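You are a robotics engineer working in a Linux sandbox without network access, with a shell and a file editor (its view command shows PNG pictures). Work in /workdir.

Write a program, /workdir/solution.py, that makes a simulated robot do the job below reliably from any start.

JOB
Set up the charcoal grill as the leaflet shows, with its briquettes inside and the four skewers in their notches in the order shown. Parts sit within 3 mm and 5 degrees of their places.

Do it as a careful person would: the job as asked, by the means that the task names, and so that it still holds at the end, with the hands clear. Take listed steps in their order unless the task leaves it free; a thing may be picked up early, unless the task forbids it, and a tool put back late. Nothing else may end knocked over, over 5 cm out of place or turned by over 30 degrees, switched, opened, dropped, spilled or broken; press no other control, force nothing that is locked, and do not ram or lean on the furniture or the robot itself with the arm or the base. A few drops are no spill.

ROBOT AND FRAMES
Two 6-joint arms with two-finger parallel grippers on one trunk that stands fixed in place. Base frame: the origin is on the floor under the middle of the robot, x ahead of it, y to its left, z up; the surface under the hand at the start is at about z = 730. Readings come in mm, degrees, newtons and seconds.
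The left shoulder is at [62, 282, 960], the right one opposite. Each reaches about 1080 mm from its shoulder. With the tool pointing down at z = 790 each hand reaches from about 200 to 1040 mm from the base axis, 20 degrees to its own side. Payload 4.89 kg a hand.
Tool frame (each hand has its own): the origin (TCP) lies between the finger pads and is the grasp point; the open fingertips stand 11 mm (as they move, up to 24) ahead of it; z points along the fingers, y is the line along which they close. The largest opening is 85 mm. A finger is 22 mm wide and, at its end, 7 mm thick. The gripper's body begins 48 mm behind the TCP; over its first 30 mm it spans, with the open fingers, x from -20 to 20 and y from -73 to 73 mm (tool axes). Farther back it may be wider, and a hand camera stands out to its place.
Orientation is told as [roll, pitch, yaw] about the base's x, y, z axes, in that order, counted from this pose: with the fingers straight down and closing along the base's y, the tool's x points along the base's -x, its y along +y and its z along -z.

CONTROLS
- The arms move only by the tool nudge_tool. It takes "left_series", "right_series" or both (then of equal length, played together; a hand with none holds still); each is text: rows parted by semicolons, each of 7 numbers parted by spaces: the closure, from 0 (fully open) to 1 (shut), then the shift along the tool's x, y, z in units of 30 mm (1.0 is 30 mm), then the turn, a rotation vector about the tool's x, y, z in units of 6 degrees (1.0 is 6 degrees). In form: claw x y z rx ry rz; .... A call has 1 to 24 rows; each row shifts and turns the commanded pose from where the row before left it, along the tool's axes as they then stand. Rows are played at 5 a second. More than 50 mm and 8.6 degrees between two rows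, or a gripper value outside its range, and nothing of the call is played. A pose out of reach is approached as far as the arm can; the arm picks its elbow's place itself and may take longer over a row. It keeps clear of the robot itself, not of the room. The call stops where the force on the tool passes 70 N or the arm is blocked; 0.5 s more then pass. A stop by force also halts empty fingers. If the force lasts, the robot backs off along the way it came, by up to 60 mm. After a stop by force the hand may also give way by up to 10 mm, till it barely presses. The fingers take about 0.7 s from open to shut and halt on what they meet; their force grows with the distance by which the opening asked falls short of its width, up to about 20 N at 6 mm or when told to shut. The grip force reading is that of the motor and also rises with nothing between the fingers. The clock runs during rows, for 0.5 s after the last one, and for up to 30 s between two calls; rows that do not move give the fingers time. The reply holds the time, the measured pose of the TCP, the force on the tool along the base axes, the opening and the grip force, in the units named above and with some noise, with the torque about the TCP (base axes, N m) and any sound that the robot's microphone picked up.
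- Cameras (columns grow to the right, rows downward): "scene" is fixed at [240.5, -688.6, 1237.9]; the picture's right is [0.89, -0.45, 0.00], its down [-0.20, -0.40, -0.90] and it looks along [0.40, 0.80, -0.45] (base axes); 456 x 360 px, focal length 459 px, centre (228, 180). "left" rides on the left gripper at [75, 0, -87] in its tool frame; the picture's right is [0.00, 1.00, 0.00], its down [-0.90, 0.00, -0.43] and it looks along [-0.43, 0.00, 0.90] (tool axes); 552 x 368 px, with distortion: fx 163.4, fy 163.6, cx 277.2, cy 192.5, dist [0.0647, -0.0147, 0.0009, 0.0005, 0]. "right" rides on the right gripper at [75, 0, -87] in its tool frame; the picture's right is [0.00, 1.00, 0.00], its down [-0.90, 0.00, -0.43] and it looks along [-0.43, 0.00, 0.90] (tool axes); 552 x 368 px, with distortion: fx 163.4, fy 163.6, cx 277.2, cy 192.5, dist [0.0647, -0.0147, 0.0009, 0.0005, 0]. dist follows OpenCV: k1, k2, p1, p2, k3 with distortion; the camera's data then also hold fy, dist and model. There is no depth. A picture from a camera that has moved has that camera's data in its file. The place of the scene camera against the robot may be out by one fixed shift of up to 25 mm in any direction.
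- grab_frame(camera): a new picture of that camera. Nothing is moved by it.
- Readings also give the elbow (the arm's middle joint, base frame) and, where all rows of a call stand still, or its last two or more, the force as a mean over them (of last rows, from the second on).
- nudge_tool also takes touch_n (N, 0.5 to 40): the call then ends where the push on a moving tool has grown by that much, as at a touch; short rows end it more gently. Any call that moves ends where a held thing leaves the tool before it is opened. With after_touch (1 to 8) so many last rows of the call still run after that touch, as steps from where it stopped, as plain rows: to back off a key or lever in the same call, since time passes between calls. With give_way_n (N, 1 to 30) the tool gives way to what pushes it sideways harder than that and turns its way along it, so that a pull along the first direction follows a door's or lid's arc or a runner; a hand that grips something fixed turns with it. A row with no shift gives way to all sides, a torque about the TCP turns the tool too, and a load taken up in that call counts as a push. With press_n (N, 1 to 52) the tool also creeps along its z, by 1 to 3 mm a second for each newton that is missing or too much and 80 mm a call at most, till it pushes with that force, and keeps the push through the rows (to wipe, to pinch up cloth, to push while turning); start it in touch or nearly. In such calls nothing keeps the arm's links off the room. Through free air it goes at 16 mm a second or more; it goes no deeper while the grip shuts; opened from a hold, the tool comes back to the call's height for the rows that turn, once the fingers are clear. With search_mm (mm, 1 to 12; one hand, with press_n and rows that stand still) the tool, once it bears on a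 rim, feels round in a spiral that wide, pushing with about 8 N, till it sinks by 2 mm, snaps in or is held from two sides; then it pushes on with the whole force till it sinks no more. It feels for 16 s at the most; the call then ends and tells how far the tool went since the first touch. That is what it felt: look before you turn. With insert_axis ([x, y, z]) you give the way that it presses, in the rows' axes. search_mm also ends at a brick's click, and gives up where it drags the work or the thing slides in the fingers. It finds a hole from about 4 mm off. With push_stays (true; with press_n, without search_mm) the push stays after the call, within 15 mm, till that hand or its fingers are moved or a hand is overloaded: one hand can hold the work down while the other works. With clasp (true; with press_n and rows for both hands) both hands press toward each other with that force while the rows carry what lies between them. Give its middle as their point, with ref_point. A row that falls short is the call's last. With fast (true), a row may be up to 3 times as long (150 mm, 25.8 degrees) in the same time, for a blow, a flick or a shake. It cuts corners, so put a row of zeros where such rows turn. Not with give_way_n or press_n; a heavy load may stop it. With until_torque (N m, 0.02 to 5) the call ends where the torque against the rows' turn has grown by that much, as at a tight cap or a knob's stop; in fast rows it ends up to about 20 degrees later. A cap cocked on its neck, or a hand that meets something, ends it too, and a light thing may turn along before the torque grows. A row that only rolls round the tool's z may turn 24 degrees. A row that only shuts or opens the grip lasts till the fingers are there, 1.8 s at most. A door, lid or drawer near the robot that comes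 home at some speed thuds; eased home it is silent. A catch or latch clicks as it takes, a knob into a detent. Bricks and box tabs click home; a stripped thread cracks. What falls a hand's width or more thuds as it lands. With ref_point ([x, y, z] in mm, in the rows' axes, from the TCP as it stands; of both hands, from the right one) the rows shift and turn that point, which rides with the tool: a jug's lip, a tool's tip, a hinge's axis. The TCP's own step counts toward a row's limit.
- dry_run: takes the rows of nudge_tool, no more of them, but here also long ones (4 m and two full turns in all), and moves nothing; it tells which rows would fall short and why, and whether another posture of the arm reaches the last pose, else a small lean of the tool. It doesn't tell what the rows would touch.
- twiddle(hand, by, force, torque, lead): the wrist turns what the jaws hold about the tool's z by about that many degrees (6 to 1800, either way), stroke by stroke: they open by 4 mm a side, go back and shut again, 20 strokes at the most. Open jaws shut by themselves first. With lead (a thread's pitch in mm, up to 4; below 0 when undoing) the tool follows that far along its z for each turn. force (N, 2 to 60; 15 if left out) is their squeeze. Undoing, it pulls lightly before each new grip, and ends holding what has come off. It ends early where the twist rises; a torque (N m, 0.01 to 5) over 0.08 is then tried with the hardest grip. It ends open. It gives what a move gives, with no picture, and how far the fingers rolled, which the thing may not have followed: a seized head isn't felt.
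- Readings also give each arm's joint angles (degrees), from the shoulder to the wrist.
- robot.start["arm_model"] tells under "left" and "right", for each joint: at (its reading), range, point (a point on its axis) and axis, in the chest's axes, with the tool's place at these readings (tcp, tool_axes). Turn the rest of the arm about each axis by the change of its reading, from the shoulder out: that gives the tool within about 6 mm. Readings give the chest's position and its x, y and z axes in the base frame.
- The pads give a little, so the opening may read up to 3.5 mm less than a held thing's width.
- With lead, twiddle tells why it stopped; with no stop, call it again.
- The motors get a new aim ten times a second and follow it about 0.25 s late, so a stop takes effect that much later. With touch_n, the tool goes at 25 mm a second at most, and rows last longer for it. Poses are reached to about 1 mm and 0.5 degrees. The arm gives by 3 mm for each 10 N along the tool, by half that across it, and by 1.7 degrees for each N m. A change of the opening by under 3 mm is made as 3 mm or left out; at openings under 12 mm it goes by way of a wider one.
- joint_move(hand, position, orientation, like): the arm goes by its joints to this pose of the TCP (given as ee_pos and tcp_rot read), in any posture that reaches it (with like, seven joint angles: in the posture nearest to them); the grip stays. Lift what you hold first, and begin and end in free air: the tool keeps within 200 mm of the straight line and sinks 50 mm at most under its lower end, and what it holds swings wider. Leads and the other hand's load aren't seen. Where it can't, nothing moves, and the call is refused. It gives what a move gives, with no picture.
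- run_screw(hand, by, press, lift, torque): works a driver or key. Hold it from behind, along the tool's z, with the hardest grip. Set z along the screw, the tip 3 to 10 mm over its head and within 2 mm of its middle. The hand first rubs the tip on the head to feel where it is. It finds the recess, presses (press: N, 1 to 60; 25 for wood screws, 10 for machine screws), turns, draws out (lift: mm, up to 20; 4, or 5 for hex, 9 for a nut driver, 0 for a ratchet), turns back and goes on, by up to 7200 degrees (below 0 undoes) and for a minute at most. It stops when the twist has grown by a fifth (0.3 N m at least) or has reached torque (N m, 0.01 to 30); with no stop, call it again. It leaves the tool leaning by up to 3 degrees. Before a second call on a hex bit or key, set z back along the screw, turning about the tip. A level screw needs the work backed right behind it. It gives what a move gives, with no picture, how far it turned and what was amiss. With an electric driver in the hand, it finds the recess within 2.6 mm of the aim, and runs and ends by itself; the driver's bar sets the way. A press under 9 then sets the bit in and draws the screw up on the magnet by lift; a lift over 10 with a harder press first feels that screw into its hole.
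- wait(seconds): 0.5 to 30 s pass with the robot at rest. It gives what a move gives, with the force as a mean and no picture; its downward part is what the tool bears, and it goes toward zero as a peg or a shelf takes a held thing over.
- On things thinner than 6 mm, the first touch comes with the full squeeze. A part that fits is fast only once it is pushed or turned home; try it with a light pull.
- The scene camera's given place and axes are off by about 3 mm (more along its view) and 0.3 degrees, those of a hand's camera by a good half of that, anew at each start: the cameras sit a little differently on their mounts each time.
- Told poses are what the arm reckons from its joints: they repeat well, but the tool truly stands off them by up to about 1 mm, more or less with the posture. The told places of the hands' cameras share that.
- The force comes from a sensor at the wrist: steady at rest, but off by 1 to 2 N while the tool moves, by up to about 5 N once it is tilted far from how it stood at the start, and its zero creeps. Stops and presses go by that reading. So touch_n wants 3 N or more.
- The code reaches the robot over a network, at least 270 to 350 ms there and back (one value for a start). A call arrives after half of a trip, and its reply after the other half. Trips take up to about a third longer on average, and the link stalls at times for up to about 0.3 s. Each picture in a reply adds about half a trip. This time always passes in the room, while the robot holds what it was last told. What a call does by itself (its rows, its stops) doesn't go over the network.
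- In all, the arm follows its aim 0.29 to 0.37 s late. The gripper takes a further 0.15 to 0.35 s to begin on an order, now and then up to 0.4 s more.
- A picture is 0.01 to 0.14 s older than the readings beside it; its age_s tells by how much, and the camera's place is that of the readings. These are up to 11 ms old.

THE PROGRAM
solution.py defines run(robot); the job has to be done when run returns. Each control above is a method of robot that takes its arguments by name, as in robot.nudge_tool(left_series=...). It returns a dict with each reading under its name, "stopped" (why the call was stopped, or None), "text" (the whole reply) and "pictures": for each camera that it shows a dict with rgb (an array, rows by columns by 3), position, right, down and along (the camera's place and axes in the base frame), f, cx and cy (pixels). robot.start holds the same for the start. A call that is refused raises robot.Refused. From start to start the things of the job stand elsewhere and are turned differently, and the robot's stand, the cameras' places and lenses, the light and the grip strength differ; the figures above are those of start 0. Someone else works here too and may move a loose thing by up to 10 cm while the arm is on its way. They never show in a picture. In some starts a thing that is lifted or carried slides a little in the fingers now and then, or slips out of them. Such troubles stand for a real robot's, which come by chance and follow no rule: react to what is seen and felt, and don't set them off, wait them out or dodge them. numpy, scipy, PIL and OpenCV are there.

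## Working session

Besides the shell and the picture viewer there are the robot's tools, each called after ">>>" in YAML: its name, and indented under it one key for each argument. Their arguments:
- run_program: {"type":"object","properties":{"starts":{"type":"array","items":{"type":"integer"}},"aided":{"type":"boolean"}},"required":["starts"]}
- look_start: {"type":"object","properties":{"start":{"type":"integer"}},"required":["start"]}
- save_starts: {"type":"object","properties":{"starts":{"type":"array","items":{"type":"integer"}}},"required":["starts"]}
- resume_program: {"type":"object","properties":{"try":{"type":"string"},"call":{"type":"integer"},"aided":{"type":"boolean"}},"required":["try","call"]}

Start 0 reads:
time_s: 0.0
left_ee_pos: [552.5, 293.6, 1084.5]
left_tcp_rot: [0.0, 0.0, 0.0]
left_force: [0.0, 0.0, 0.0]
left_ft_torque: [0.0, 0.0, 0.0]
left_grip_width: 85.3
left_grasp_force: 0.1
left_joint angles: [-0.9, 0.4, 0.0, 98.2, 98.6, 90.0, -0.9]
left_elbow: [62.9, 413.1, 1385.0]
right_ee_pos: [538.8, -153.7, 1012.5]
right_tcp_rot: [0.0, 0.0, -0.1]
right_force: [0.0, 0.0, 0.0]
right_ft_torque: [0.0, 0.0, 0.0]
right_grip_width: 85.3
right_grasp_force: 0.0
right_joint angles: [14.9, 8.1, 0.0, 100.6, 108.7, 90.0, 15.0]
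right_elbow: [116.1, -398.0, 1381.2]
chest position: [-0.0, 0.1, 960.1]
chest axes: [[1.0, -0.0002, 0.0], [0.0002, 1.0, 0.0], [0.0, 0.0, 1.0]]
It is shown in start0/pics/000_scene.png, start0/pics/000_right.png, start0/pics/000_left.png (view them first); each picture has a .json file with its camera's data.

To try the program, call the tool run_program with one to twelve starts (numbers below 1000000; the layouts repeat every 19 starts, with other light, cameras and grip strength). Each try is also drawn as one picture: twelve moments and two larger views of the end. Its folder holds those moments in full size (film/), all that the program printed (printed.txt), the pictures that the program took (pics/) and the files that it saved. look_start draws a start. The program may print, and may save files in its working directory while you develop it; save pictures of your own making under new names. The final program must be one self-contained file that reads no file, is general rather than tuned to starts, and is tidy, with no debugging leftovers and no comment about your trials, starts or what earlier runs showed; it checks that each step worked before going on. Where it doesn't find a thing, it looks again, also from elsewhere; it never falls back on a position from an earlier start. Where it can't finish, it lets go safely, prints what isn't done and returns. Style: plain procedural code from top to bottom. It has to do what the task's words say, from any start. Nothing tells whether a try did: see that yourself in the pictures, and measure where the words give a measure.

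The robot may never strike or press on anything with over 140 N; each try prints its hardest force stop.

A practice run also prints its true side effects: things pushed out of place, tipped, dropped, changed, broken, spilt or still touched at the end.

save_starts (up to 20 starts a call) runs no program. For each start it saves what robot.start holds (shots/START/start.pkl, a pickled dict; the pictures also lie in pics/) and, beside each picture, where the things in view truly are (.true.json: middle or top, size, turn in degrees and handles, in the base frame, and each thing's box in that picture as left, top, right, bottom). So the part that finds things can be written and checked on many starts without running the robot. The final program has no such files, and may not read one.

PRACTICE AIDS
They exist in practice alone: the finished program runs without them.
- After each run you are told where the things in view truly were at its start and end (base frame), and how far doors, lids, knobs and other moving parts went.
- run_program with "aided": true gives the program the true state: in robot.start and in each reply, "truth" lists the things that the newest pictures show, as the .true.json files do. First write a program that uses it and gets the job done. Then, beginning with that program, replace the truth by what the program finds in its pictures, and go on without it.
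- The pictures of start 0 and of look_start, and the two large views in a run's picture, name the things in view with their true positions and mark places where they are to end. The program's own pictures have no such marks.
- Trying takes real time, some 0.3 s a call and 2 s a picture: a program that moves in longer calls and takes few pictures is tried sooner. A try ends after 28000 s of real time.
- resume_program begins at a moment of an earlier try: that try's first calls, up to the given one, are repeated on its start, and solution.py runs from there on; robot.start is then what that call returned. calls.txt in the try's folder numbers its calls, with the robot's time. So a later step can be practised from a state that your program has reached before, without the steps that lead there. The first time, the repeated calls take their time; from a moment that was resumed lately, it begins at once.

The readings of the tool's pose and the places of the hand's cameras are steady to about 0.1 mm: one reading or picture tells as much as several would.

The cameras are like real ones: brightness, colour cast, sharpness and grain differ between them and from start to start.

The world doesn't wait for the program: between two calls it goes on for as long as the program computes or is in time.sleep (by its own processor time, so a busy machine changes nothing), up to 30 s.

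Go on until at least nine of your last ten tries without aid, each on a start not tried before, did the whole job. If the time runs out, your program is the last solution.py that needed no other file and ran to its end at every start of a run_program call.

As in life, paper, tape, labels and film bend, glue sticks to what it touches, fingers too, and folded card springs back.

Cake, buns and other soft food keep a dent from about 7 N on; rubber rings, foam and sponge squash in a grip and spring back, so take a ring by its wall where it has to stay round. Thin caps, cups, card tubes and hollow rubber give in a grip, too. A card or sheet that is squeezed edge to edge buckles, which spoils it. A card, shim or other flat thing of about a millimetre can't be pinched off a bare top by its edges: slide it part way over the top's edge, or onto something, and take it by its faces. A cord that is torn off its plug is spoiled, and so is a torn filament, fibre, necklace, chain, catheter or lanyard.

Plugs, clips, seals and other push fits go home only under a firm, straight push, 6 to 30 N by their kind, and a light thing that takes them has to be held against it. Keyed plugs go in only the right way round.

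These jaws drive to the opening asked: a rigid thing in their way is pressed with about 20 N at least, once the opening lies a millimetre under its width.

```bash
cd /workdir; ls -laR . | head -50; cat start0/pics/*.json; nproc; free -g; python3 -c "import cv2, scipy, numpy; print(cv2.__version__, scipy.__version__, numpy.__version__)"; pip list 2>/dev/null
```

```text
.:
total 16
drwxr-xr-x  4 agent agent 4096 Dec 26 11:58 .
drwxr-xr-x 22 root  root  4096 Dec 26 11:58 ..
drwxr-xr-x  2 agent agent 4096 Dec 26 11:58 pics
drwxr-xr-x  3 agent agent 4096 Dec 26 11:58 start0

./pics:
total 8
drwxr-xr-x 2 agent agent 4096 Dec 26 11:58 .
drwxr-xr-x 4 agent agent 4096 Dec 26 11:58 ..

./start0:
total 12
drwxr-xr-x 3 agent agent 4096 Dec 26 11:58 .
drwxr-xr-x 4 agent agent 4096 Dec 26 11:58 ..
drwxr-xr-x 2 agent agent 4096 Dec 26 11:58 pics

./start0/pics:
total 812
drwxr-xr-x 2 agent agent   4096 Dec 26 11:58 .
drwxr-xr-x 3 agent agent   4096 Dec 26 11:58 ..
-rw-r--r-- 1 agent agent    270 Jan  1  1970 000_left.json
-rw-r--r-- 1 agent agent 276872 Jan  1  1970 000_left.png
-rw-r--r-- 1 agent agent    272 Jan  1  1970 000_right.json
-rw-r--r-- 1 agent agent 262067 Jan  1  1970 000_right.png
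-rw-r--r-- 1 agent agent    196 Jan  1  1970 000_scene.json
-rw-r--r-- 1 agent agent 267473 Jan  1  1970 000_scene.png
{"position": [477.8, 293.7, 1170.8], "right": [-0.0007, 1.0, 0.0018], "down": [0.9038, -0.0001, 0.428], "along": [0.428, 0.0019, -0.9038], "f": 163.4, "cx": 277.2, "cy": 192.5, "fy": 163.6, "dist": [0.0647, -0.0147, 0.0009, 0.0005, 0], "model": "radial", "age_s": 0.056}{"position": [463.1, -153.3, 1100.0], "right": [0.0006, 1.0, 0.0017], "down": [0.9038, -0.0013, 0.4279], "along": [0.4279, 0.0013, -0.9038], "f": 163.4, "cx": 277.2, "cy": 192.5, "fy": 163.6, "dist": [0.0647, -0.0147, 0.0009, 0.0005, 0], "model": "radial", "age_s": 0.036}{"position": [240.5, -688.6, 1237.9], "right": [0.8923, -0.4514, 0.0], "down": [-0.2009, -0.3972, -0.8954], "along": [0.4042, 0.799, -0.4452], "f": 458.7, "cx": 228.0, "cy": 180.0, "age_s": 0.054}2
               total        used        free      shared  buff/cache   available
Mem:               3           0           3           0           0           3
Swap:              0           0           0
4.12.0 1.16.1 2.3.5
```

View /workdir/start0/pics/000_scene.png

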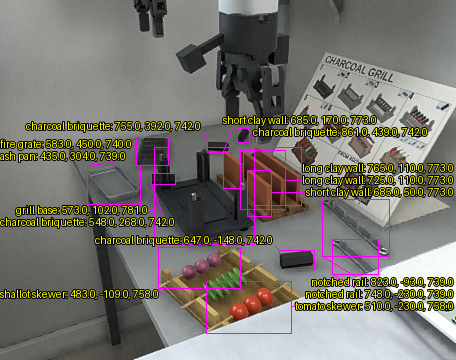

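View /workdir/start0/pics/000_right.png

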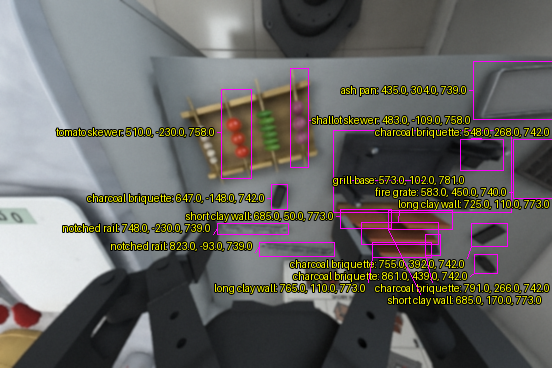

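View /workdir/start0/pics/000_left.png

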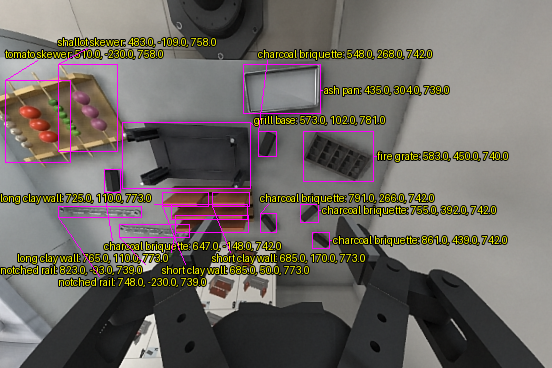

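>>> save_starts:
  starts: [0,1,2,3,4,5,6,7,8,9,10,11,12,13,14,15,16,17,18]

```text
shots/0: start.pkl, pics/000_scene.true.json, pics/000_right.true.json, pics/000_left.true.json
shots/1: start.pkl, pics/000_scene.true.json, pics/000_right.true.json, pics/000_left.true.json
shots/2: start.pkl, pics/000_scene.true.json, pics/000_right.true.json, pics/000_left.true.json
shots/3: start.pkl, pics/000_scene.true.json, pics/000_right.true.json, pics/000_left.true.json
shots/4: start.pkl, pics/000_scene.true.json, pics/000_right.true.json, pics/000_left.true.json
shots/5: start.pkl, pics/000_scene.true.json, pics/000_right.true.json, pics/000_left.true.json
shots/6: start.pkl, pics/000_scene.true.json, pics/000_right.true.json, pics/000_left.true.json
shots/7: start.pkl, pics/000_scene.true.json, pics/000_right.true.json, pics/000_left.true.json
shots/8: start.pkl, pics/000_scene.true.json, pics/000_right.true.json, pics/000_left.true.json
shots/9: start.pkl, pics/000_scene.true.json, pics/000_right.true.json, pics/000_left.true.json
shots/10: start.pkl, pics/000_scene.true.json, pics/000_right.true.json, pics/000_left.true.json
shots/11: start.pkl, pics/000_scene.true.json, pics/000_right.true.json, pics/000_left.true.json
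shots/12: start.pkl, pics/000_scene.true.json, pics/000_right.true.json, pics/000_left.true.json
shots/13: start.pkl, pics/000_scene.true.json, pics/000_right.true.json, pics/000_left.true.json
shots/14: start.pkl, pics/000_scene.true.json, pics/000_right.true.json, pics/000_left.true.json
shots/15: start.pkl, pics/000_scene.true.json, pics/000_right.true.json, pics/000_left.true.json
shots/16: start.pkl, pics/000_scene.true.json, pics/000_right.true.json, pics/000_left.true.json
shots/17: start.pkl, pics/000_scene.true.json, pics/000_right.true.json, pics/000_left.true.json
shots/18: start.pkl, pics/000_scene.true.json, pics/000_right.true.json, pics/000_left.true.json
```

>>> look_start:
  start: 1

```text
time_s: 0.0
left_ee_pos: [697.1, 347.7, 1053.8]
left_tcp_rot: [0.1, 0.0, 0.0]
left_force: [0.0, 0.0, 0.0]
left_ft_torque: [0.0, 0.0, 0.0]
left_grip_width: 85.1
left_grasp_force: 0.0
left_joint angles: [-5.6, 19.3, 0.0, 80.3, 99.7, 90.0, -5.6]
left_elbow: [199.9, 426.8, 1360.8]
right_ee_pos: [549.5, -111.0, 1035.8]
right_tcp_rot: [0.1, -0.1, -0.1]
right_force: [0.0, 0.0, 0.0]
right_ft_torque: [0.0, 0.0, 0.0]
right_grip_width: 85.1
right_grasp_force: 0.0
right_joint angles: [18.9, 11.3, 0.0, 93.3, 104.7, 89.9, 18.9]
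right_elbow: [137.1, -385.9, 1377.1]
chest position: [-0.1, 0.1, 960.0]
chest axes: [[1.0, -0.0002, 0.0], [0.0002, 1.0, 0.0], [0.0, 0.0, 1.0]]
pictures: runs/002_start1/pics/000_scene.png, runs/002_start1/pics/000_right.png, runs/002_start1/pics/000_left.png
```

```bash
cd /workdir; ls -R shots/0 runs; cat shots/0/pics/000_left.true.json; echo; python3 -c "
import pickle
s=pickle.load(open('shots/0/start.pkl','rb'))
for k,v in s.items():
    if k=='pictures':
        for c,p in v.items(): print(c,{a:(b if a!='rgb' else b.shape) for a,b in p.items()})
    else: print(k,repr(v))
"
```

```text
runs:
002_start1

runs/002_start1:
pics

runs/002_start1/pics:
000_left.json
000_left.png
000_right.json
000_right.png
000_scene.json
000_scene.png

shots/0:
pics
start.pkl

shots/0/pics:
000_left.json
000_left.png
000_left.true.json
000_right.json
000_right.png
000_right.true.json
000_scene.json
000_scene.png
000_scene.true.json
{"time_s": 0.0, "things": [{"name": "grill base", "centre": [573.0, 102.0, 781.0], "size": [236.0, 136.0, 103.0], "yaw": -92.0, "tilt": 0, "foot_top_z": [730.0, 833.0], "box": [122, 122, 250, 188]}, {"name": "ash pan", "centre": [435.0, 304.0, 739.0], "size": [160.0, 76.0, 18.0], "yaw": 95.0, "tilt": 0, "foot_top_z": [730.0, 748.0], "box": [243, 64, 320, 113]}, {"name": "fire grate", "centre": [583.0, 450.0, 740.0], "size": [159.0, 75.0, 20.0], "yaw": 67.0, "tilt": 0, "foot_top_z": [730.0, 750.0], "box": [303, 131, 373, 181]}, {"name": "charcoal briquette", "centre": [647.0, -148.0, 742.0], "size": [27.0, 56.0, 23.0], "yaw": 74.0, "tilt": 0, "foot_top_z": [730.0, 753.0], "box": [104, 169, 120, 192]}, {"name": "charcoal briquette", "centre": [755.0, 392.0, 742.0], "size": [27.0, 56.0, 23.0], "yaw": 50.0, "tilt": 0, "foot_top_z": [730.0, 753.0], "box": [300,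 204, 318, 222]}, {"name": "charcoal briquette", "centre": [861.0, 439.0, 742.0], "size": [27.0, 56.0, 23.0], "yaw": 138.0, "tilt": 0, "foot_top_z": [730.0, 753.0], "box": [312, 232, 329, 248]}, {"name": "charcoal briquette", "centre": [791.0, 266.0, 742.0], "size": [27.0, 56.0, 23.0], "yaw": 122.0, "tilt": 0, "foot_top_z": [730.0, 753.0], "box": [260, 213, 276, 232]}, {"name": "charcoal briquette", "centre": [548.0, 268.0, 742.0], "size": [27.0, 56.0, 23.0], "yaw": -115.0, "tilt": 0, "foot_top_z": [730.0, 753.0], "box": [258, 131, 276, 156]}, {"name": "long clay wall", "centre": [725.0, 110.0, 773.0], "size": [183.0, 10.0, 70.0], "yaw": -90.0, "tilt": 0, "foot_top_z": [738.0, 808.0], "box": [171, 204, 247, 219]}, {"name": "short clay wall", "centre": [685.0, 170.0, 773.0], "size": [83.0, 10.0, 70.0], "yaw": -90.0, "tilt": 0, "foot_top_z": [738.0, 808.0], "box": [212, 192, 249, 206]}, {"name": "long clay wall", "centre": [765.0, 110.0, 773.0], "size": [183.0, 10.0, 70.0], "yaw": -90.0, "tilt": 0, "foot_top_z": [738.0, 808.0], "box": [175, 215, 248, 232]}, {"name": "short clay wall", "centre": [685.0, 50.0, 773.0], "size": [83.0, 10.0, 70.0], "yaw": -90.0, "tilt": 0, "foot_top_z": [738.0, 808.0], "box": [162, 192, 208, 206]}, {"name": "notched rail", "centre": [823.0, -93.0, 739.0], "size": [220.0, 19.0, 19.0], "yaw": -97.0, "tilt": 0, "foot_top_z": [730.0, 749.0], "box": [119, 224, 189, 237]}, {"name": "notched rail", "centre": [748.0, -230.0, 739.0], "size": [220.0, 19.0, 19.0], "yaw": -94.0, "tilt": 0, "foot_top_z": [730.0, 749.0], "box": [58, 206, 141, 217]}, {"name": "tomato skewer", "centre": [510.0, -230.0, 758.0], "size": [29.0, 170.0, 29.0], "yaw": -77.0, "tilt": 23, "foot_top_z": [739.0, 777.0], "box": [5, 80, 70, 162]}, {"name": "shallot skewer", "centre": [483.0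, -109.0, 758.0], "size": [25.0, 170.0, 25.0], "yaw": -77.0, "tilt": 23, "foot_top_z": [741.0, 774.0], "box": [58, 64, 117, 151]}]}
stopped None
text 'time_s: 0.0\nleft_ee_pos: [552.5, 293.6, 1084.5]\nleft_tcp_rot: [0.0, 0.0, 0.0]\nleft_force: [0.0, 0.0, 0.0]\nleft_ft_torque: [0.0, 0.0, 0.0]\nleft_grip_width: 85.3\nleft_grasp_force: 0.1\nleft_joint angles: [-0.9, 0.4, 0.0, 98.2, 98.6, 90.0, -0.9]\nleft_elbow: [62.9, 413.1, 1385.0]\nright_ee_pos: [538.8, -153.7, 1012.5]\nright_tcp_rot: [0.0, 0.0, -0.1]\nright_force: [0.0, 0.0, 0.0]\nright_ft_torque: [0.0, 0.0, 0.0]\nright_grip_width: 85.3\nright_grasp_force: 0.0\nright_joint angles: [14.9, 8.1, 0.0, 100.6, 108.7, 90.0, 15.0]\nright_elbow: [116.1, -398.0, 1381.2]\nchest position: [-0.0, 0.1, 960.1]\nchest axes: [[1.0, -0.0002, 0.0], [0.0002, 1.0, 0.0], [0.0, 0.0, 1.0]]'
time_s 0.0
left_ee_pos [552.5, 293.6, 1084.5]
left_tcp_rot [0.0, 0.0, 0.0]
left_force [0.0, 0.0, 0.0]
left_ft_torque [0.0, 0.0, 0.0]
left_grip_width 85.3
left_grasp_force 0.1
left_joint angles [-0.9, 0.4, 0.0, 98.2, 98.6, 90.0, -0.9]
left_elbow [62.9, 413.1, 1385.0]
right_ee_pos [538.8, -153.7, 1012.5]
right_tcp_rot [0.0, 0.0, -0.1]
right_force [0.0, 0.0, 0.0]
right_ft_torque [0.0, 0.0, 0.0]
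right_grip_width 85.3
right_grasp_force 0.0
right_joint angles [14.9, 8.1, 0.0, 100.6, 108.7, 90.0, 15.0]
right_elbow [116.1, -398.0, 1381.2]
chest position [-0.0, 0.1, 960.1]
chest axes [[1.0, -0.0002, 0.0], [0.0002, 1.0, 0.0], [0.0, 0.0, 1.0]]
scene {'position': array([ 240.5, -688.6, 1237.9]), 'right': array([ 0.8923, -0.4514,  0.    ]), 'down': array([-0.2009, -0.3972, -0.8954]), 'along': array([ 0.4042,  0.799 , -0.4452]), 'f': 458.7, 'cx': 228.0, 'cy': 180.0, 'age_s': 0.054, 'rgb': (360, 456, 3)}
right {'position': array([ 463.1, -153.3, 1100. ]), 'right': array([6.0e-04, 1.0e+00, 1.7e-03]), 'down': array([ 0.9038, -0.0013,  0.4279]), 'along': array([ 0.4279,  0.0013, -0.9038]), 'f': 163.4, 'cx': 277.2, 'cy': 192.5, 'fy': 163.6, 'dist': array([ 0.0647, -0.0147,  0.0009,  0.0005,  0.    ]), 'model': 'radial', 'age_s': 0.036, 'rgb': (368, 552, 3)}
left {'position': array([ 477.8,  293.7, 1170.8]), 'right': array([-7.0e-04,  1.0e+00,  1.8e-03]), 'down': array([ 9.038e-01, -1.000e-04,  4.280e-01]), 'along': array([ 0.428 ,  0.0019, -0.9038]), 'f': 163.4, 'cx': 277.2, 'cy': 192.5, 'fy': 163.6, 'dist': array([ 0.0647, -0.0147,  0.0009,  0.0005,  0.    ]), 'model': 'radial', 'age_s': 0.056, 'rgb': (368, 552, 3)}
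arm_model {'left': {'at': [-0.89, 0.39, 0.0, 98.22, 98.58, 90.02, -0.9], 'range': [[-170.0, 170.0], [-95.0, 112.0], [0.0, 0.0], [2.0, 164.0], [-66.0, 273.0], [-170.0, 170.0], [-175.0, 175.0]], 'point': [[60.0, 420.0, 0.0], [62.1, 282.0, 0.0], [62.1, 282.0, 0.0], [63.0, 413.0, 425.0], [450.6, 419.1, 366.3], [452.5, 292.1, 366.3], [552.5, 293.7, 266.2]], 'axis': [[0.0, 0.0, -1.0], [-0.0155, 0.9999, 0.0], [0.0, 0.0, 0.0], [-0.0155, 0.9999, 0.0], [0.0155, -0.9999, 0.0], [0.9999, 0.0155, -0.0006], [0.0006, -0.0004, 1.0]], 'slides': [False, False, False, False, False, False, False], 'tcp': [552.4, 293.7, 124.2], 'tool_axes': [[-1.0, 0.0002, 0.0006], [0.0002, 1.0, 0.0004], [-0.0006, 0.0004, -1.0]]}, 'right': {'at': [14.92, 8.14, 0.0, 100.63, 108.75, 89.96, 15.01], 'range': [[-170.0, 170.0], [-95.0, 112.0], [0.0, 0.0], [2.0, 164.0], [-66.0, 273.0], [-170.0, 170.0], [-175.0, 175.0]], 'point': [[60.0, -420.0, 0.0], [24.5, -286.7, 0.0], [24.5, -286.7, 0.0], [116.3, -397.7, 420.7], [475.0, -302.2, 294.6], [442.3, -179.4, 294.6], [538.8, -153.6, 194.5]], 'axis': [[0.0, 0.0, 1.0], [-0.2575, 0.9663, 0.0], [0.0, 0.0, 0.0], [-0.2575, 0.9663, 0.0], [0.2575, -0.9663, 0.0], [-0.9663, -0.2575, 0.0004], [-0.0006, 0.0005, -1.0]], 'slides': [False, False, False, False, False, False, False], 'tcp': [538.8, -153.6, 52.5], 'tool_axes': [[-1.0, 0.0015, 0.0006], [0.0015, 1.0, 0.0005], [-0.0006, 0.0005, -1.0]]}}
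```

```bash
cd /workdir; mkdir -p tmp; cat > up.py <<'E'
import sys,cv2
# up.py in out scale [x0 y0 x1 y1]
im=cv2.imread(sys.argv[1]); s=float(sys.argv[3])
if len(sys.argv)>4:
    x0,y0,x1,y1=map(int,sys.argv[4:8]); im=im[y0:y1,x0:x1]
cv2.imwrite(sys.argv[2],cv2.resize(im,None,fx=s,fy=s,interpolation=cv2.INTER_CUBIC))
E
python3 up.py shots/0/pics/000_scene.png tmp/a.png 3; python3 up.py shots/0/pics/000_left.png tmp/b.png 3
```

```text
(no output)
```

View /workdir/tmp/a.png

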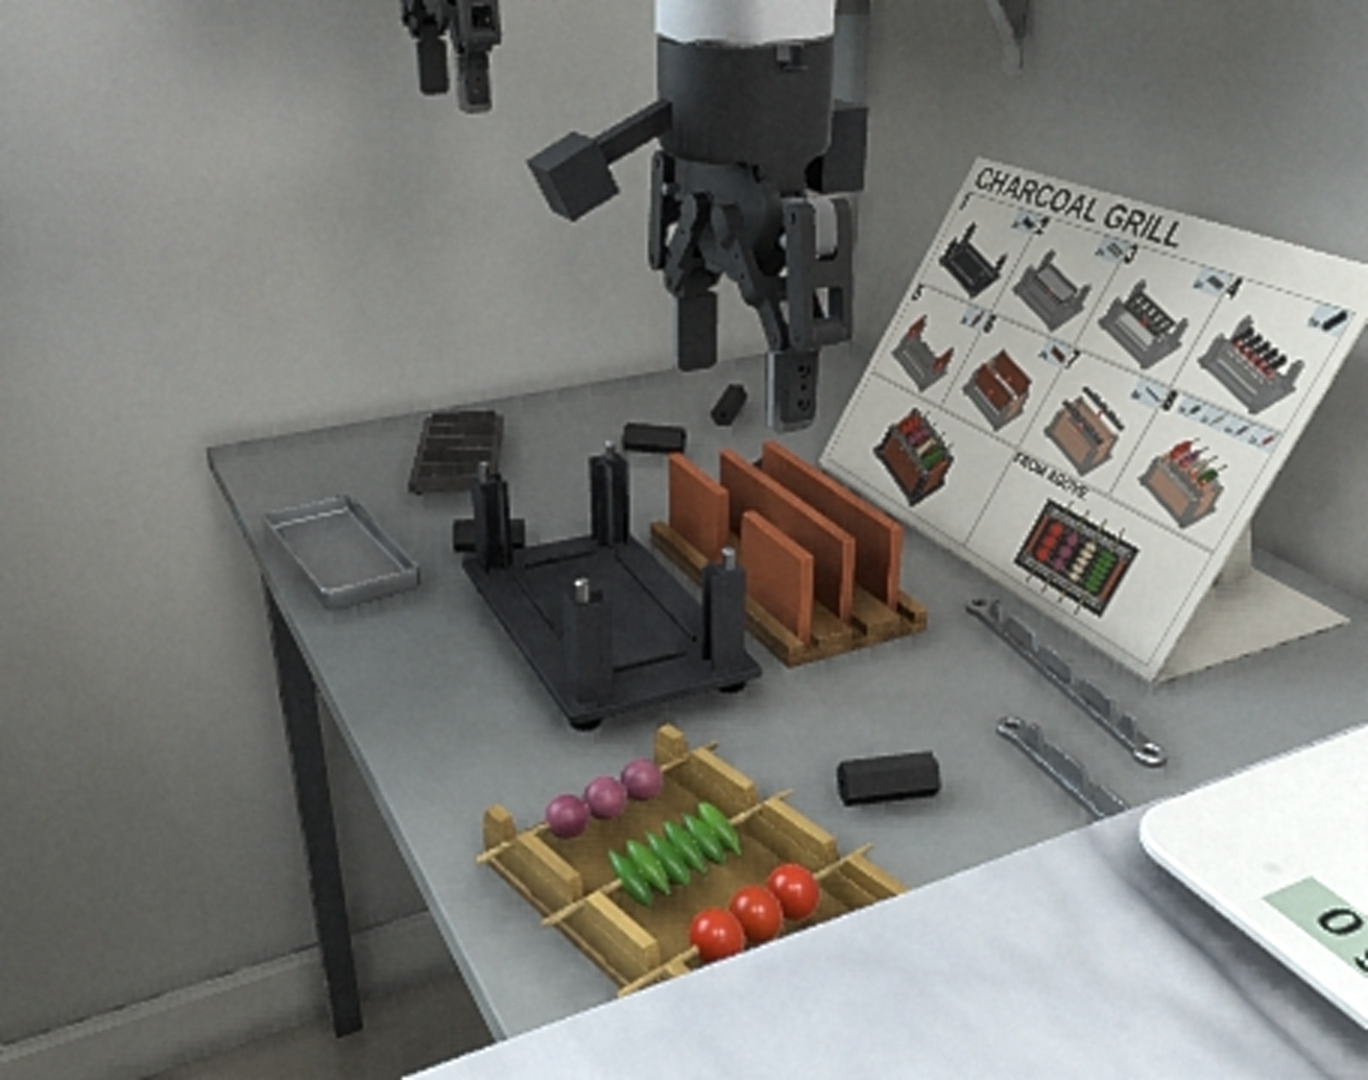

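View /workdir/tmp/b.png

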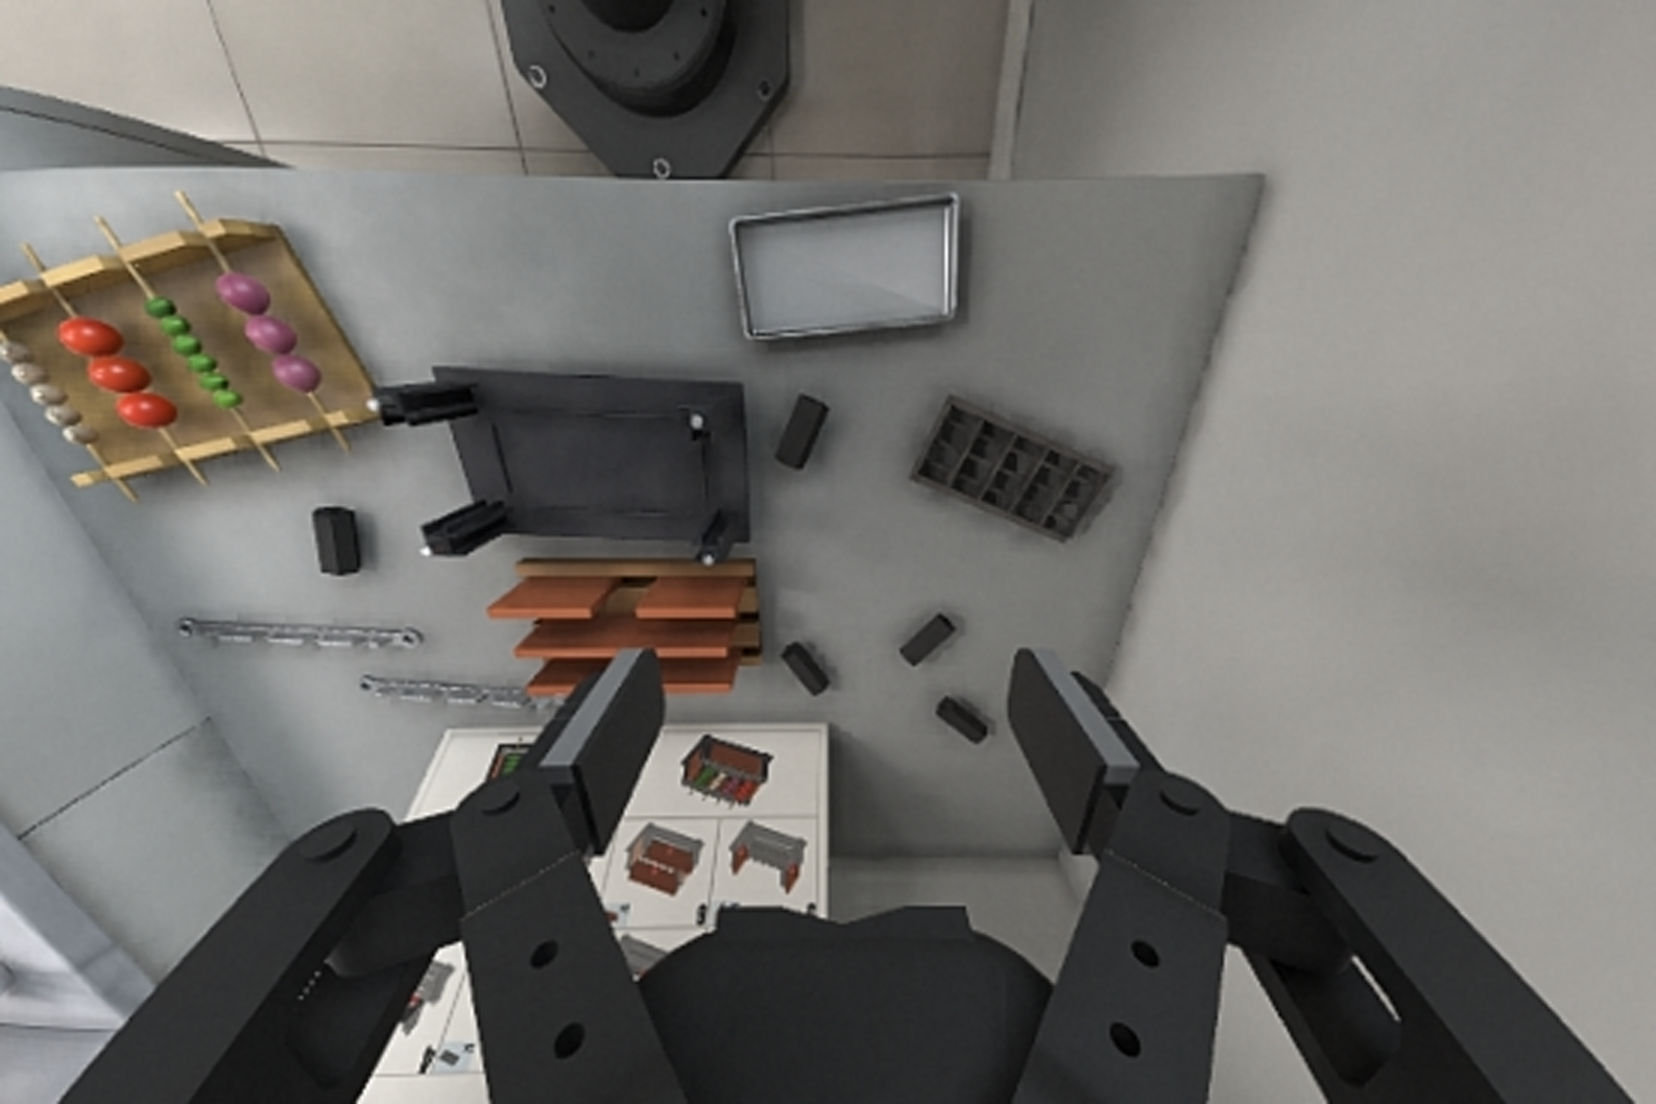

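```bash
cd /workdir; cat > mont.py <<'E'
import sys,cv2,numpy as np
def mont(files,out,cols,s=1.0,labels=None):
    ims=[cv2.imread(f) if isinstance(f,str) else f for f in files]
    ims=[cv2.resize(i,None,fx=s,fy=s,interpolation=cv2.INTER_CUBIC if s>1 else cv2.INTER_AREA) for i in ims]
    h=max(i.shape[0] for i in ims); w=max(i.shape[1] for i in ims)
    rows=(len(ims)+cols-1)//cols
    M=np.zeros((rows*h,cols*w,3),np.uint8)
    for k,i in enumerate(ims):
        i=i.copy()
        if i.ndim==2: i=cv2.cvtColor(i,cv2.COLOR_GRAY2BGR)
        if labels: cv2.putText(i,str(labels[k]),(4,16),0,0.55,(0,255,255),1,cv2.LINE_AA)
        M[k//cols*h:k//cols*h+i.shape[0],k%cols*w:k%cols*w+i.shape[1]]=i
    cv2.imwrite(out,M)
if __name__=='__main__':
    import os
    mont(sys.argv[4:],sys.argv[1],int(sys.argv[2]),float(sys.argv[3]),[os.path.basename(f) for f in sys.argv[4:]])
E
python3 -c "
from mont import *
mont([f'shots/{i}/pics/000_scene.png' for i in range(12)],'tmp/a.png',4,1,list(range(12)))
mont([f'shots/{i}/pics/000_scene.png' for i in range(12,19)],'tmp/b.png',4,1,list(range(12,19)))
"
python3 - <<'E'
import json,pickle
for i in range(19):
    T={}
    for c in ['scene','left','right']:
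        for t in json.load(open(f'/workdir/shots/{i}/pics/000_{c}.true.json'))['things']:
            T[(t['name'],tuple(t['centre']))]=t
    s=pickle.load(open(f'/workdir/shots/{i}/start.pkl','rb'))
    print('==',i,s['left_ee_pos'],s['right_ee_pos'],s['pictures']['scene']['position'],s['chest position'])
    print('; '.join(f"{k[0].replace('charcoal ','').replace(' clay','').replace('notched ','')} {int(k[1][0])},{int(k[1][1])},{int(k[1][2])}@{int(t['yaw'])}" for k,t in sorted(T.items())))
E
```

```text
== 0 [552.5, 293.6, 1084.5] [538.8, -153.7, 1012.5] [ 240.5 -688.6 1237.9] [-0.0, 0.1, 960.1]
ash pan 435,304,739@95; briquette 548,268,742@-115; briquette 647,-148,742@74; briquette 755,392,742@50; briquette 791,266,742@122; briquette 861,439,742@138; fire grate 583,450,740@67; grill base 573,102,781@-92; long wall 725,110,773@-90; long wall 765,110,773@-90; rail 748,-230,739@-94; rail 823,-93,739@-97; shallot skewer 483,-109,758@-77; short wall 685,50,773@-90; short wall 685,170,773@-90; tomato skewer 510,-230,758@-77
== 1 [697.1, 347.7, 1053.8] [549.5, -111.0, 1035.8] [ 421.3 -749.6 1294.9] [-0.1, 0.1, 960.0]
ash pan 388,311,739@-88; briquette 679,447,742@-2; briquette 689,334,742@142; briquette 721,261,742@90; briquette 783,151,742@114; briquette 842,513,742@119; fire grate 524,391,740@-116; grill base 524,126,781@-94; long wall 675,110,773@-90; long wall 715,110,773@-90; rail 634,-149,739@-91; rail 689,-178,739@-82; shallot skewer 463,-109,758@-75; short wall 635,50,773@-90; short wall 635,170,773@-90; tomato skewer 495,-229,758@-75
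== 2 [643.7, 439.8, 1014.7] [546.4, -124.5, 1025.4] [   6.4 -486.8 1244.9] [0.1, 0.1, 960.1]
ash pan 477,429,739@-124; briquette 438,274,742@33; briquette 614,388,742@42; briquette 723,477,742@67; briquette 820,490,742@16; briquette 880,508,742@-155; fire grate 617,527,740@-95; grill base 563,195,781@-85; long wall 752,239,773@-72; long wall 791,251,773@-72; rail 699,-111,739@-79; rail 854,-139,739@88; shallot skewer 486,-40,758@-64; short wall 696,284,773@-72; short wall 732,169,773@-72; tomato skewer 540,-151,758@-64
== 3 [660.3, 445.9, 1039.1] [615.9, -180.8, 1098.0] [ 390.2 -692.7 1205.9] [-0.2, -0.2, 959.9]
ash pan 596,406,739@90; briquette 832,382,742@102; briquette 843,529,742@136; briquette 933,395,742@-100; briquette 956,196,742@-168; briquette 991,540,742@-41; fire grate 715,389,740@-98; grill base 659,151,781@82; long wall 847,200,773@-93; long wall 887,198,773@-93; rail 819,-123,739@-103; rail 974,-144,739@-79; shallot skewer 666,-16,758@-91; short wall 804,142,773@-93; short wall 810,262,773@-93; tomato skewer 664,-140,758@-91
== 4 [627.4, 344.4, 1044.3] [531.5, -177.6, 1070.6] [  19.2 -599.8 1214.4] [0.1, -0.1, 960.0]
ash pan 443,396,739@93; briquette 649,541,742@-174; briquette 696,467,742@100; briquette 723,359,742@-22; briquette 737,274,742@-106; briquette 795,372,742@172; fire grate 560,349,740@-103; grill base 519,124,781@23; long wall 764,97,773@-92; long wall 804,95,773@-92; rail 685,-145,739@-83; rail 836,-169,739@-109; shallot skewer 550,-33,758@-89; short wall 722,38,773@-92; short wall 726,158,773@-92; tomato skewer 553,-157,758@-89
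== 5 [536.4, 273.7, 1056.6] [658.4, -215.9, 1059.4] [  81.8 -551.5 1128.1] [-0.1, 0.2, 959.9]
ash pan 512,478,739@106; briquette 499,263,742@-137; briquette 652,539,742@109; briquette 764,464,742@161; briquette 837,364,742@-33; briquette 846,513,742@-12; fire grate 665,366,740@-90; grill base 625,128,781@-93; long wall 803,200,773@-82; long wall 843,205,773@-82; rail 741,-131,739@128; rail 878,-145,739@98; shallot skewer 539,-58,758@-95; short wall 756,254,773@-82; short wall 772,135,773@-82; tomato skewer 528,-182,758@-95
== 6 [700.6, 353.1, 999.0] [532.3, -177.2, 1088.4] [  91.6 -591.7 1174.6] [0.1, -0.1, 960.0]
ash pan 556,410,739@-85; briquette 541,265,742@-171; briquette 576,90,742@158; briquette 649,578,742@-52; briquette 754,543,742@0; briquette 876,471,742@-110; fire grate 663,408,740@-96; grill base 683,177,781@-90; long wall 861,171,773@-70; long wall 898,185,773@-70; rail 775,-87,739@-88; rail 870,-144,739@63; shallot skewer 600,-54,758@-79; short wall 803,213,773@-70; short wall 844,101,773@-70; tomato skewer 624,-176,758@-79
== 7 [516.4, 218.4, 1070.1] [537.7, -157.1, 1023.6] [ 211.5 -642.7 1219.7] [-0.1, -0.0, 960.1]
ash pan 547,395,739@82; briquette 709,509,742@29; briquette 783,541,742@126; briquette 824,368,742@60; briquette 827,471,742@-98; briquette 864,266,742@-33; fire grate 666,347,740@-90; grill base 573,115,781@-121; long wall 821,95,773@-93; long wall 861,93,773@-93; rail 731,-125,739@-90; rail 819,-161,739@110; shallot skewer 619,-110,758@-98; short wall 778,37,773@-93; short wall 784,157,773@-93; tomato skewer 602,-232,758@-98
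== 8 [690.1, 338.1, 1043.0] [620.6, -168.3, 1008.2] [ 135.3 -632.8 1246.8] [-0.1, -0.2, 959.9]
ash pan 383,406,739@-82; briquette 390,115,742@-70; briquette 549,494,742@36; briquette 586,308,742@147; briquette 629,473,742@-134; briquette 770,450,742@46; fire grate 496,344,740@-90; grill base 516,102,781@-85; long wall 708,109,773@-72; long wall 746,122,773@-72; rail 596,-183,739@-78; rail 700,-182,739@104; shallot skewer 416,-84,758@-87; short wall 652,155,773@-72; short wall 688,40,773@-72; tomato skewer 423,-208,758@-87
== 9 [535.1, 274.9, 1019.6] [552.3, -94.5, 1067.6] [  80.4 -595.2 1173.7] [0.0, -0.1, 960.0]
ash pan 453,400,739@94; briquette 656,408,742@-147; briquette 705,314,742@-135; briquette 729,573,742@-114; briquette 733,458,742@170; briquette 845,415,742@-122; fire grate 573,402,740@-91; grill base 514,174,781@-94; long wall 707,136,773@-82; long wall 746,142,773@-82; rail 675,-175,739@93; rail 738,-167,739@-100; shallot skewer 519,-51,758@-105; short wall 658,190,773@-82; short wall 676,71,773@-82; tomato skewer 487,-171,758@-105
== 10 [533.4, 173.6, 1034.5] [592.2, -229.1, 999.1] [  21.9 -546.  1143.8] [-0.1, 0.1, 959.8]
ash pan 511,380,739@105; briquette 620,527,742@-148; briquette 744,535,742@-134; briquette 840,431,742@142; briquette 843,346,742@-102; briquette 893,55,742@70; fire grate 696,342,740@-127; grill base 618,103,781@-91; long wall 777,94,773@-92; long wall 817,92,773@-92; rail 726,-190,739@-109; rail 822,-217,739@-102; shallot skewer 539,-70,758@-86; short wall 735,35,773@-92; short wall 739,155,773@-92; tomato skewer 548,-194,758@-86
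== 11 [625.0, 359.3, 1022.3] [542.1, -143.2, 1013.1] [ 154.4 -592.  1064.1] [-0.2, -0.2, 959.9]
ash pan 434,373,739@33; briquette 485,524,742@-155; briquette 621,592,742@165; briquette 690,484,742@-6; briquette 705,368,742@-50; briquette 791,495,742@-136; fire grate 578,381,740@-90; grill base 522,157,781@-95; long wall 675,160,773@-90; long wall 715,160,773@-90; rail 615,-117,739@-86; rail 693,-75,739@-75; shallot skewer 494,-33,758@-89; short wall 635,100,773@-90; short wall 635,220,773@-90; tomato skewer 497,-157,758@-89
== 12 [574.4, 438.2, 991.6] [553.1, -91.9, 1010.1] [  95.  -544.2 1158.8] [0.1, 0.0, 960.1]
ash pan 411,433,739@-78; briquette 419,281,742@7; briquette 496,571,742@160; briquette 594,555,742@-65; briquette 737,544,742@-78; briquette 766,592,742@89; fire grate 654,440,740@1; grill base 528,200,781@-93; long wall 675,210,773@-90; long wall 715,210,773@-90; rail 723,-36,739@-85; rail 803,61,739@88; shallot skewer 596,-6,758@-93; short wall 635,150,773@-90; short wall 635,270,773@-90; tomato skewer 589,-130,758@-93
== 13 [548.2, 276.4, 1025.7] [525.5, -193.6, 1073.3] [ 168.7 -622.5 1275.1] [0.0, 0.1, 960.0]
ash pan 541,299,739@-177; briquette 496,208,742@-81; briquette 678,302,742@-120; briquette 755,316,742@59; briquette 883,511,742@119; briquette 884,321,742@164; fire grate 659,463,740@175; grill base 613,122,781@-91; long wall 805,95,773@-87; long wall 845,97,773@-87; rail 742,-183,739@-87; rail 816,-227,739@-98; shallot skewer 577,-68,758@-96; short wall 761,152,773@-87; short wall 769,33,773@-87; tomato skewer 563,-192,758@-96
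== 14 [575.4, 325.8, 1036.6] [621.4, -179.5, 1035.5] [ 302.2 -656.  1231.2] [0.2, 0.1, 960.0]
ash pan 401,444,739@-100; briquette 553,539,742@164; briquette 665,457,742@15; briquette 710,355,742@152; briquette 737,478,742@-117; briquette 758,188,742@143; fire grate 565,399,740@-89; grill base 501,163,781@-93; long wall 656,171,773@-91; long wall 696,171,773@-91; rail 632,-137,739@-89; rail 729,-113,739@-72; shallot skewer 430,-55,758@-69; short wall 616,112,773@-91; short wall 617,232,773@-91; tomato skewer 475,-170,758@-69
== 15 [539.7, 563.6, 1085.4] [560.0, 4.6, 1062.6] [  33.5 -702.6 1379. ] [0.1, -0.1, 959.9]
ash pan 545,554,739@-77; briquette 594,719,742@-61; briquette 725,723,742@133; briquette 801,496,742@86; briquette 868,538,742@-12; briquette 900,700,742@167; fire grate 697,542,740@-102; grill base 586,317,781@-87; long wall 761,287,773@-94; long wall 801,284,773@-94; rail 846,-5,739@168; rail 869,176,739@93; shallot skewer 580,147,758@-93; short wall 717,230,773@-94; short wall 725,349,773@-94; tomato skewer 573,23,758@-93
== 16 [551.9, 227.0, 1041.9] [553.1, -224.1, 1076.0] [ 336.5 -691.4 1219.6] [0.0, -0.1, 960.0]
ash pan 610,321,739@103; briquette 624,495,742@134; briquette 827,403,742@-47; briquette 829,480,742@-78; briquette 897,318,742@-173; briquette 930,504,742@91; fire grate 741,364,740@-88; grill base 669,100,781@-89; long wall 831,95,773@-94; long wall 871,92,773@-94; rail 777,-193,739@-89; rail 958,-159,739@-74; shallot skewer 604,-108,758@-73; short wall 787,38,773@-94; short wall 795,158,773@-94; tomato skewer 641,-227,758@-73
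== 17 [489.5, 273.5, 1081.3] [540.9, -147.4, 1088.2] [ 526.7 -715.3 1213.2] [-0.0, 0.1, 959.9]
ash pan 597,405,739@75; briquette 700,265,742@-108; briquette 710,341,742@-71; briquette 817,326,742@-126; briquette 886,350,742@-174; briquette 916,168,742@-176; fire grate 803,499,740@151; grill base 670,107,781@-89; long wall 825,110,773@-90; long wall 865,110,773@-90; rail 785,-145,739@-90; rail 852,-174,739@-84; shallot skewer 675,-69,758@-92; short wall 785,50,773@-90; short wall 785,170,773@-90; tomato skewer 671,-193,758@-92
== 18 [612.5, 448.8, 1037.8] [549.3, -110.6, 1020.2] [ 299.2 -536.6 1290.4] [-0.1, 0.1, 960.0]
ash pan 605,445,739@-90; briquette 515,401,742@95; briquette 536,584,742@-27; briquette 608,607,742@-67; briquette 820,642,742@-146; briquette 893,452,742@47; fire grate 773,473,740@-115; grill base 655,216,781@-77; long wall 859,199,773@-100; long wall 899,192,773@-100; rail 768,-55,739@-85; rail 880,-86,739@-103; shallot skewer 609,7,758@-96; short wall 809,147,773@-100; short wall 831,266,773@-100; tomato skewer 596,-116,758@-96
```

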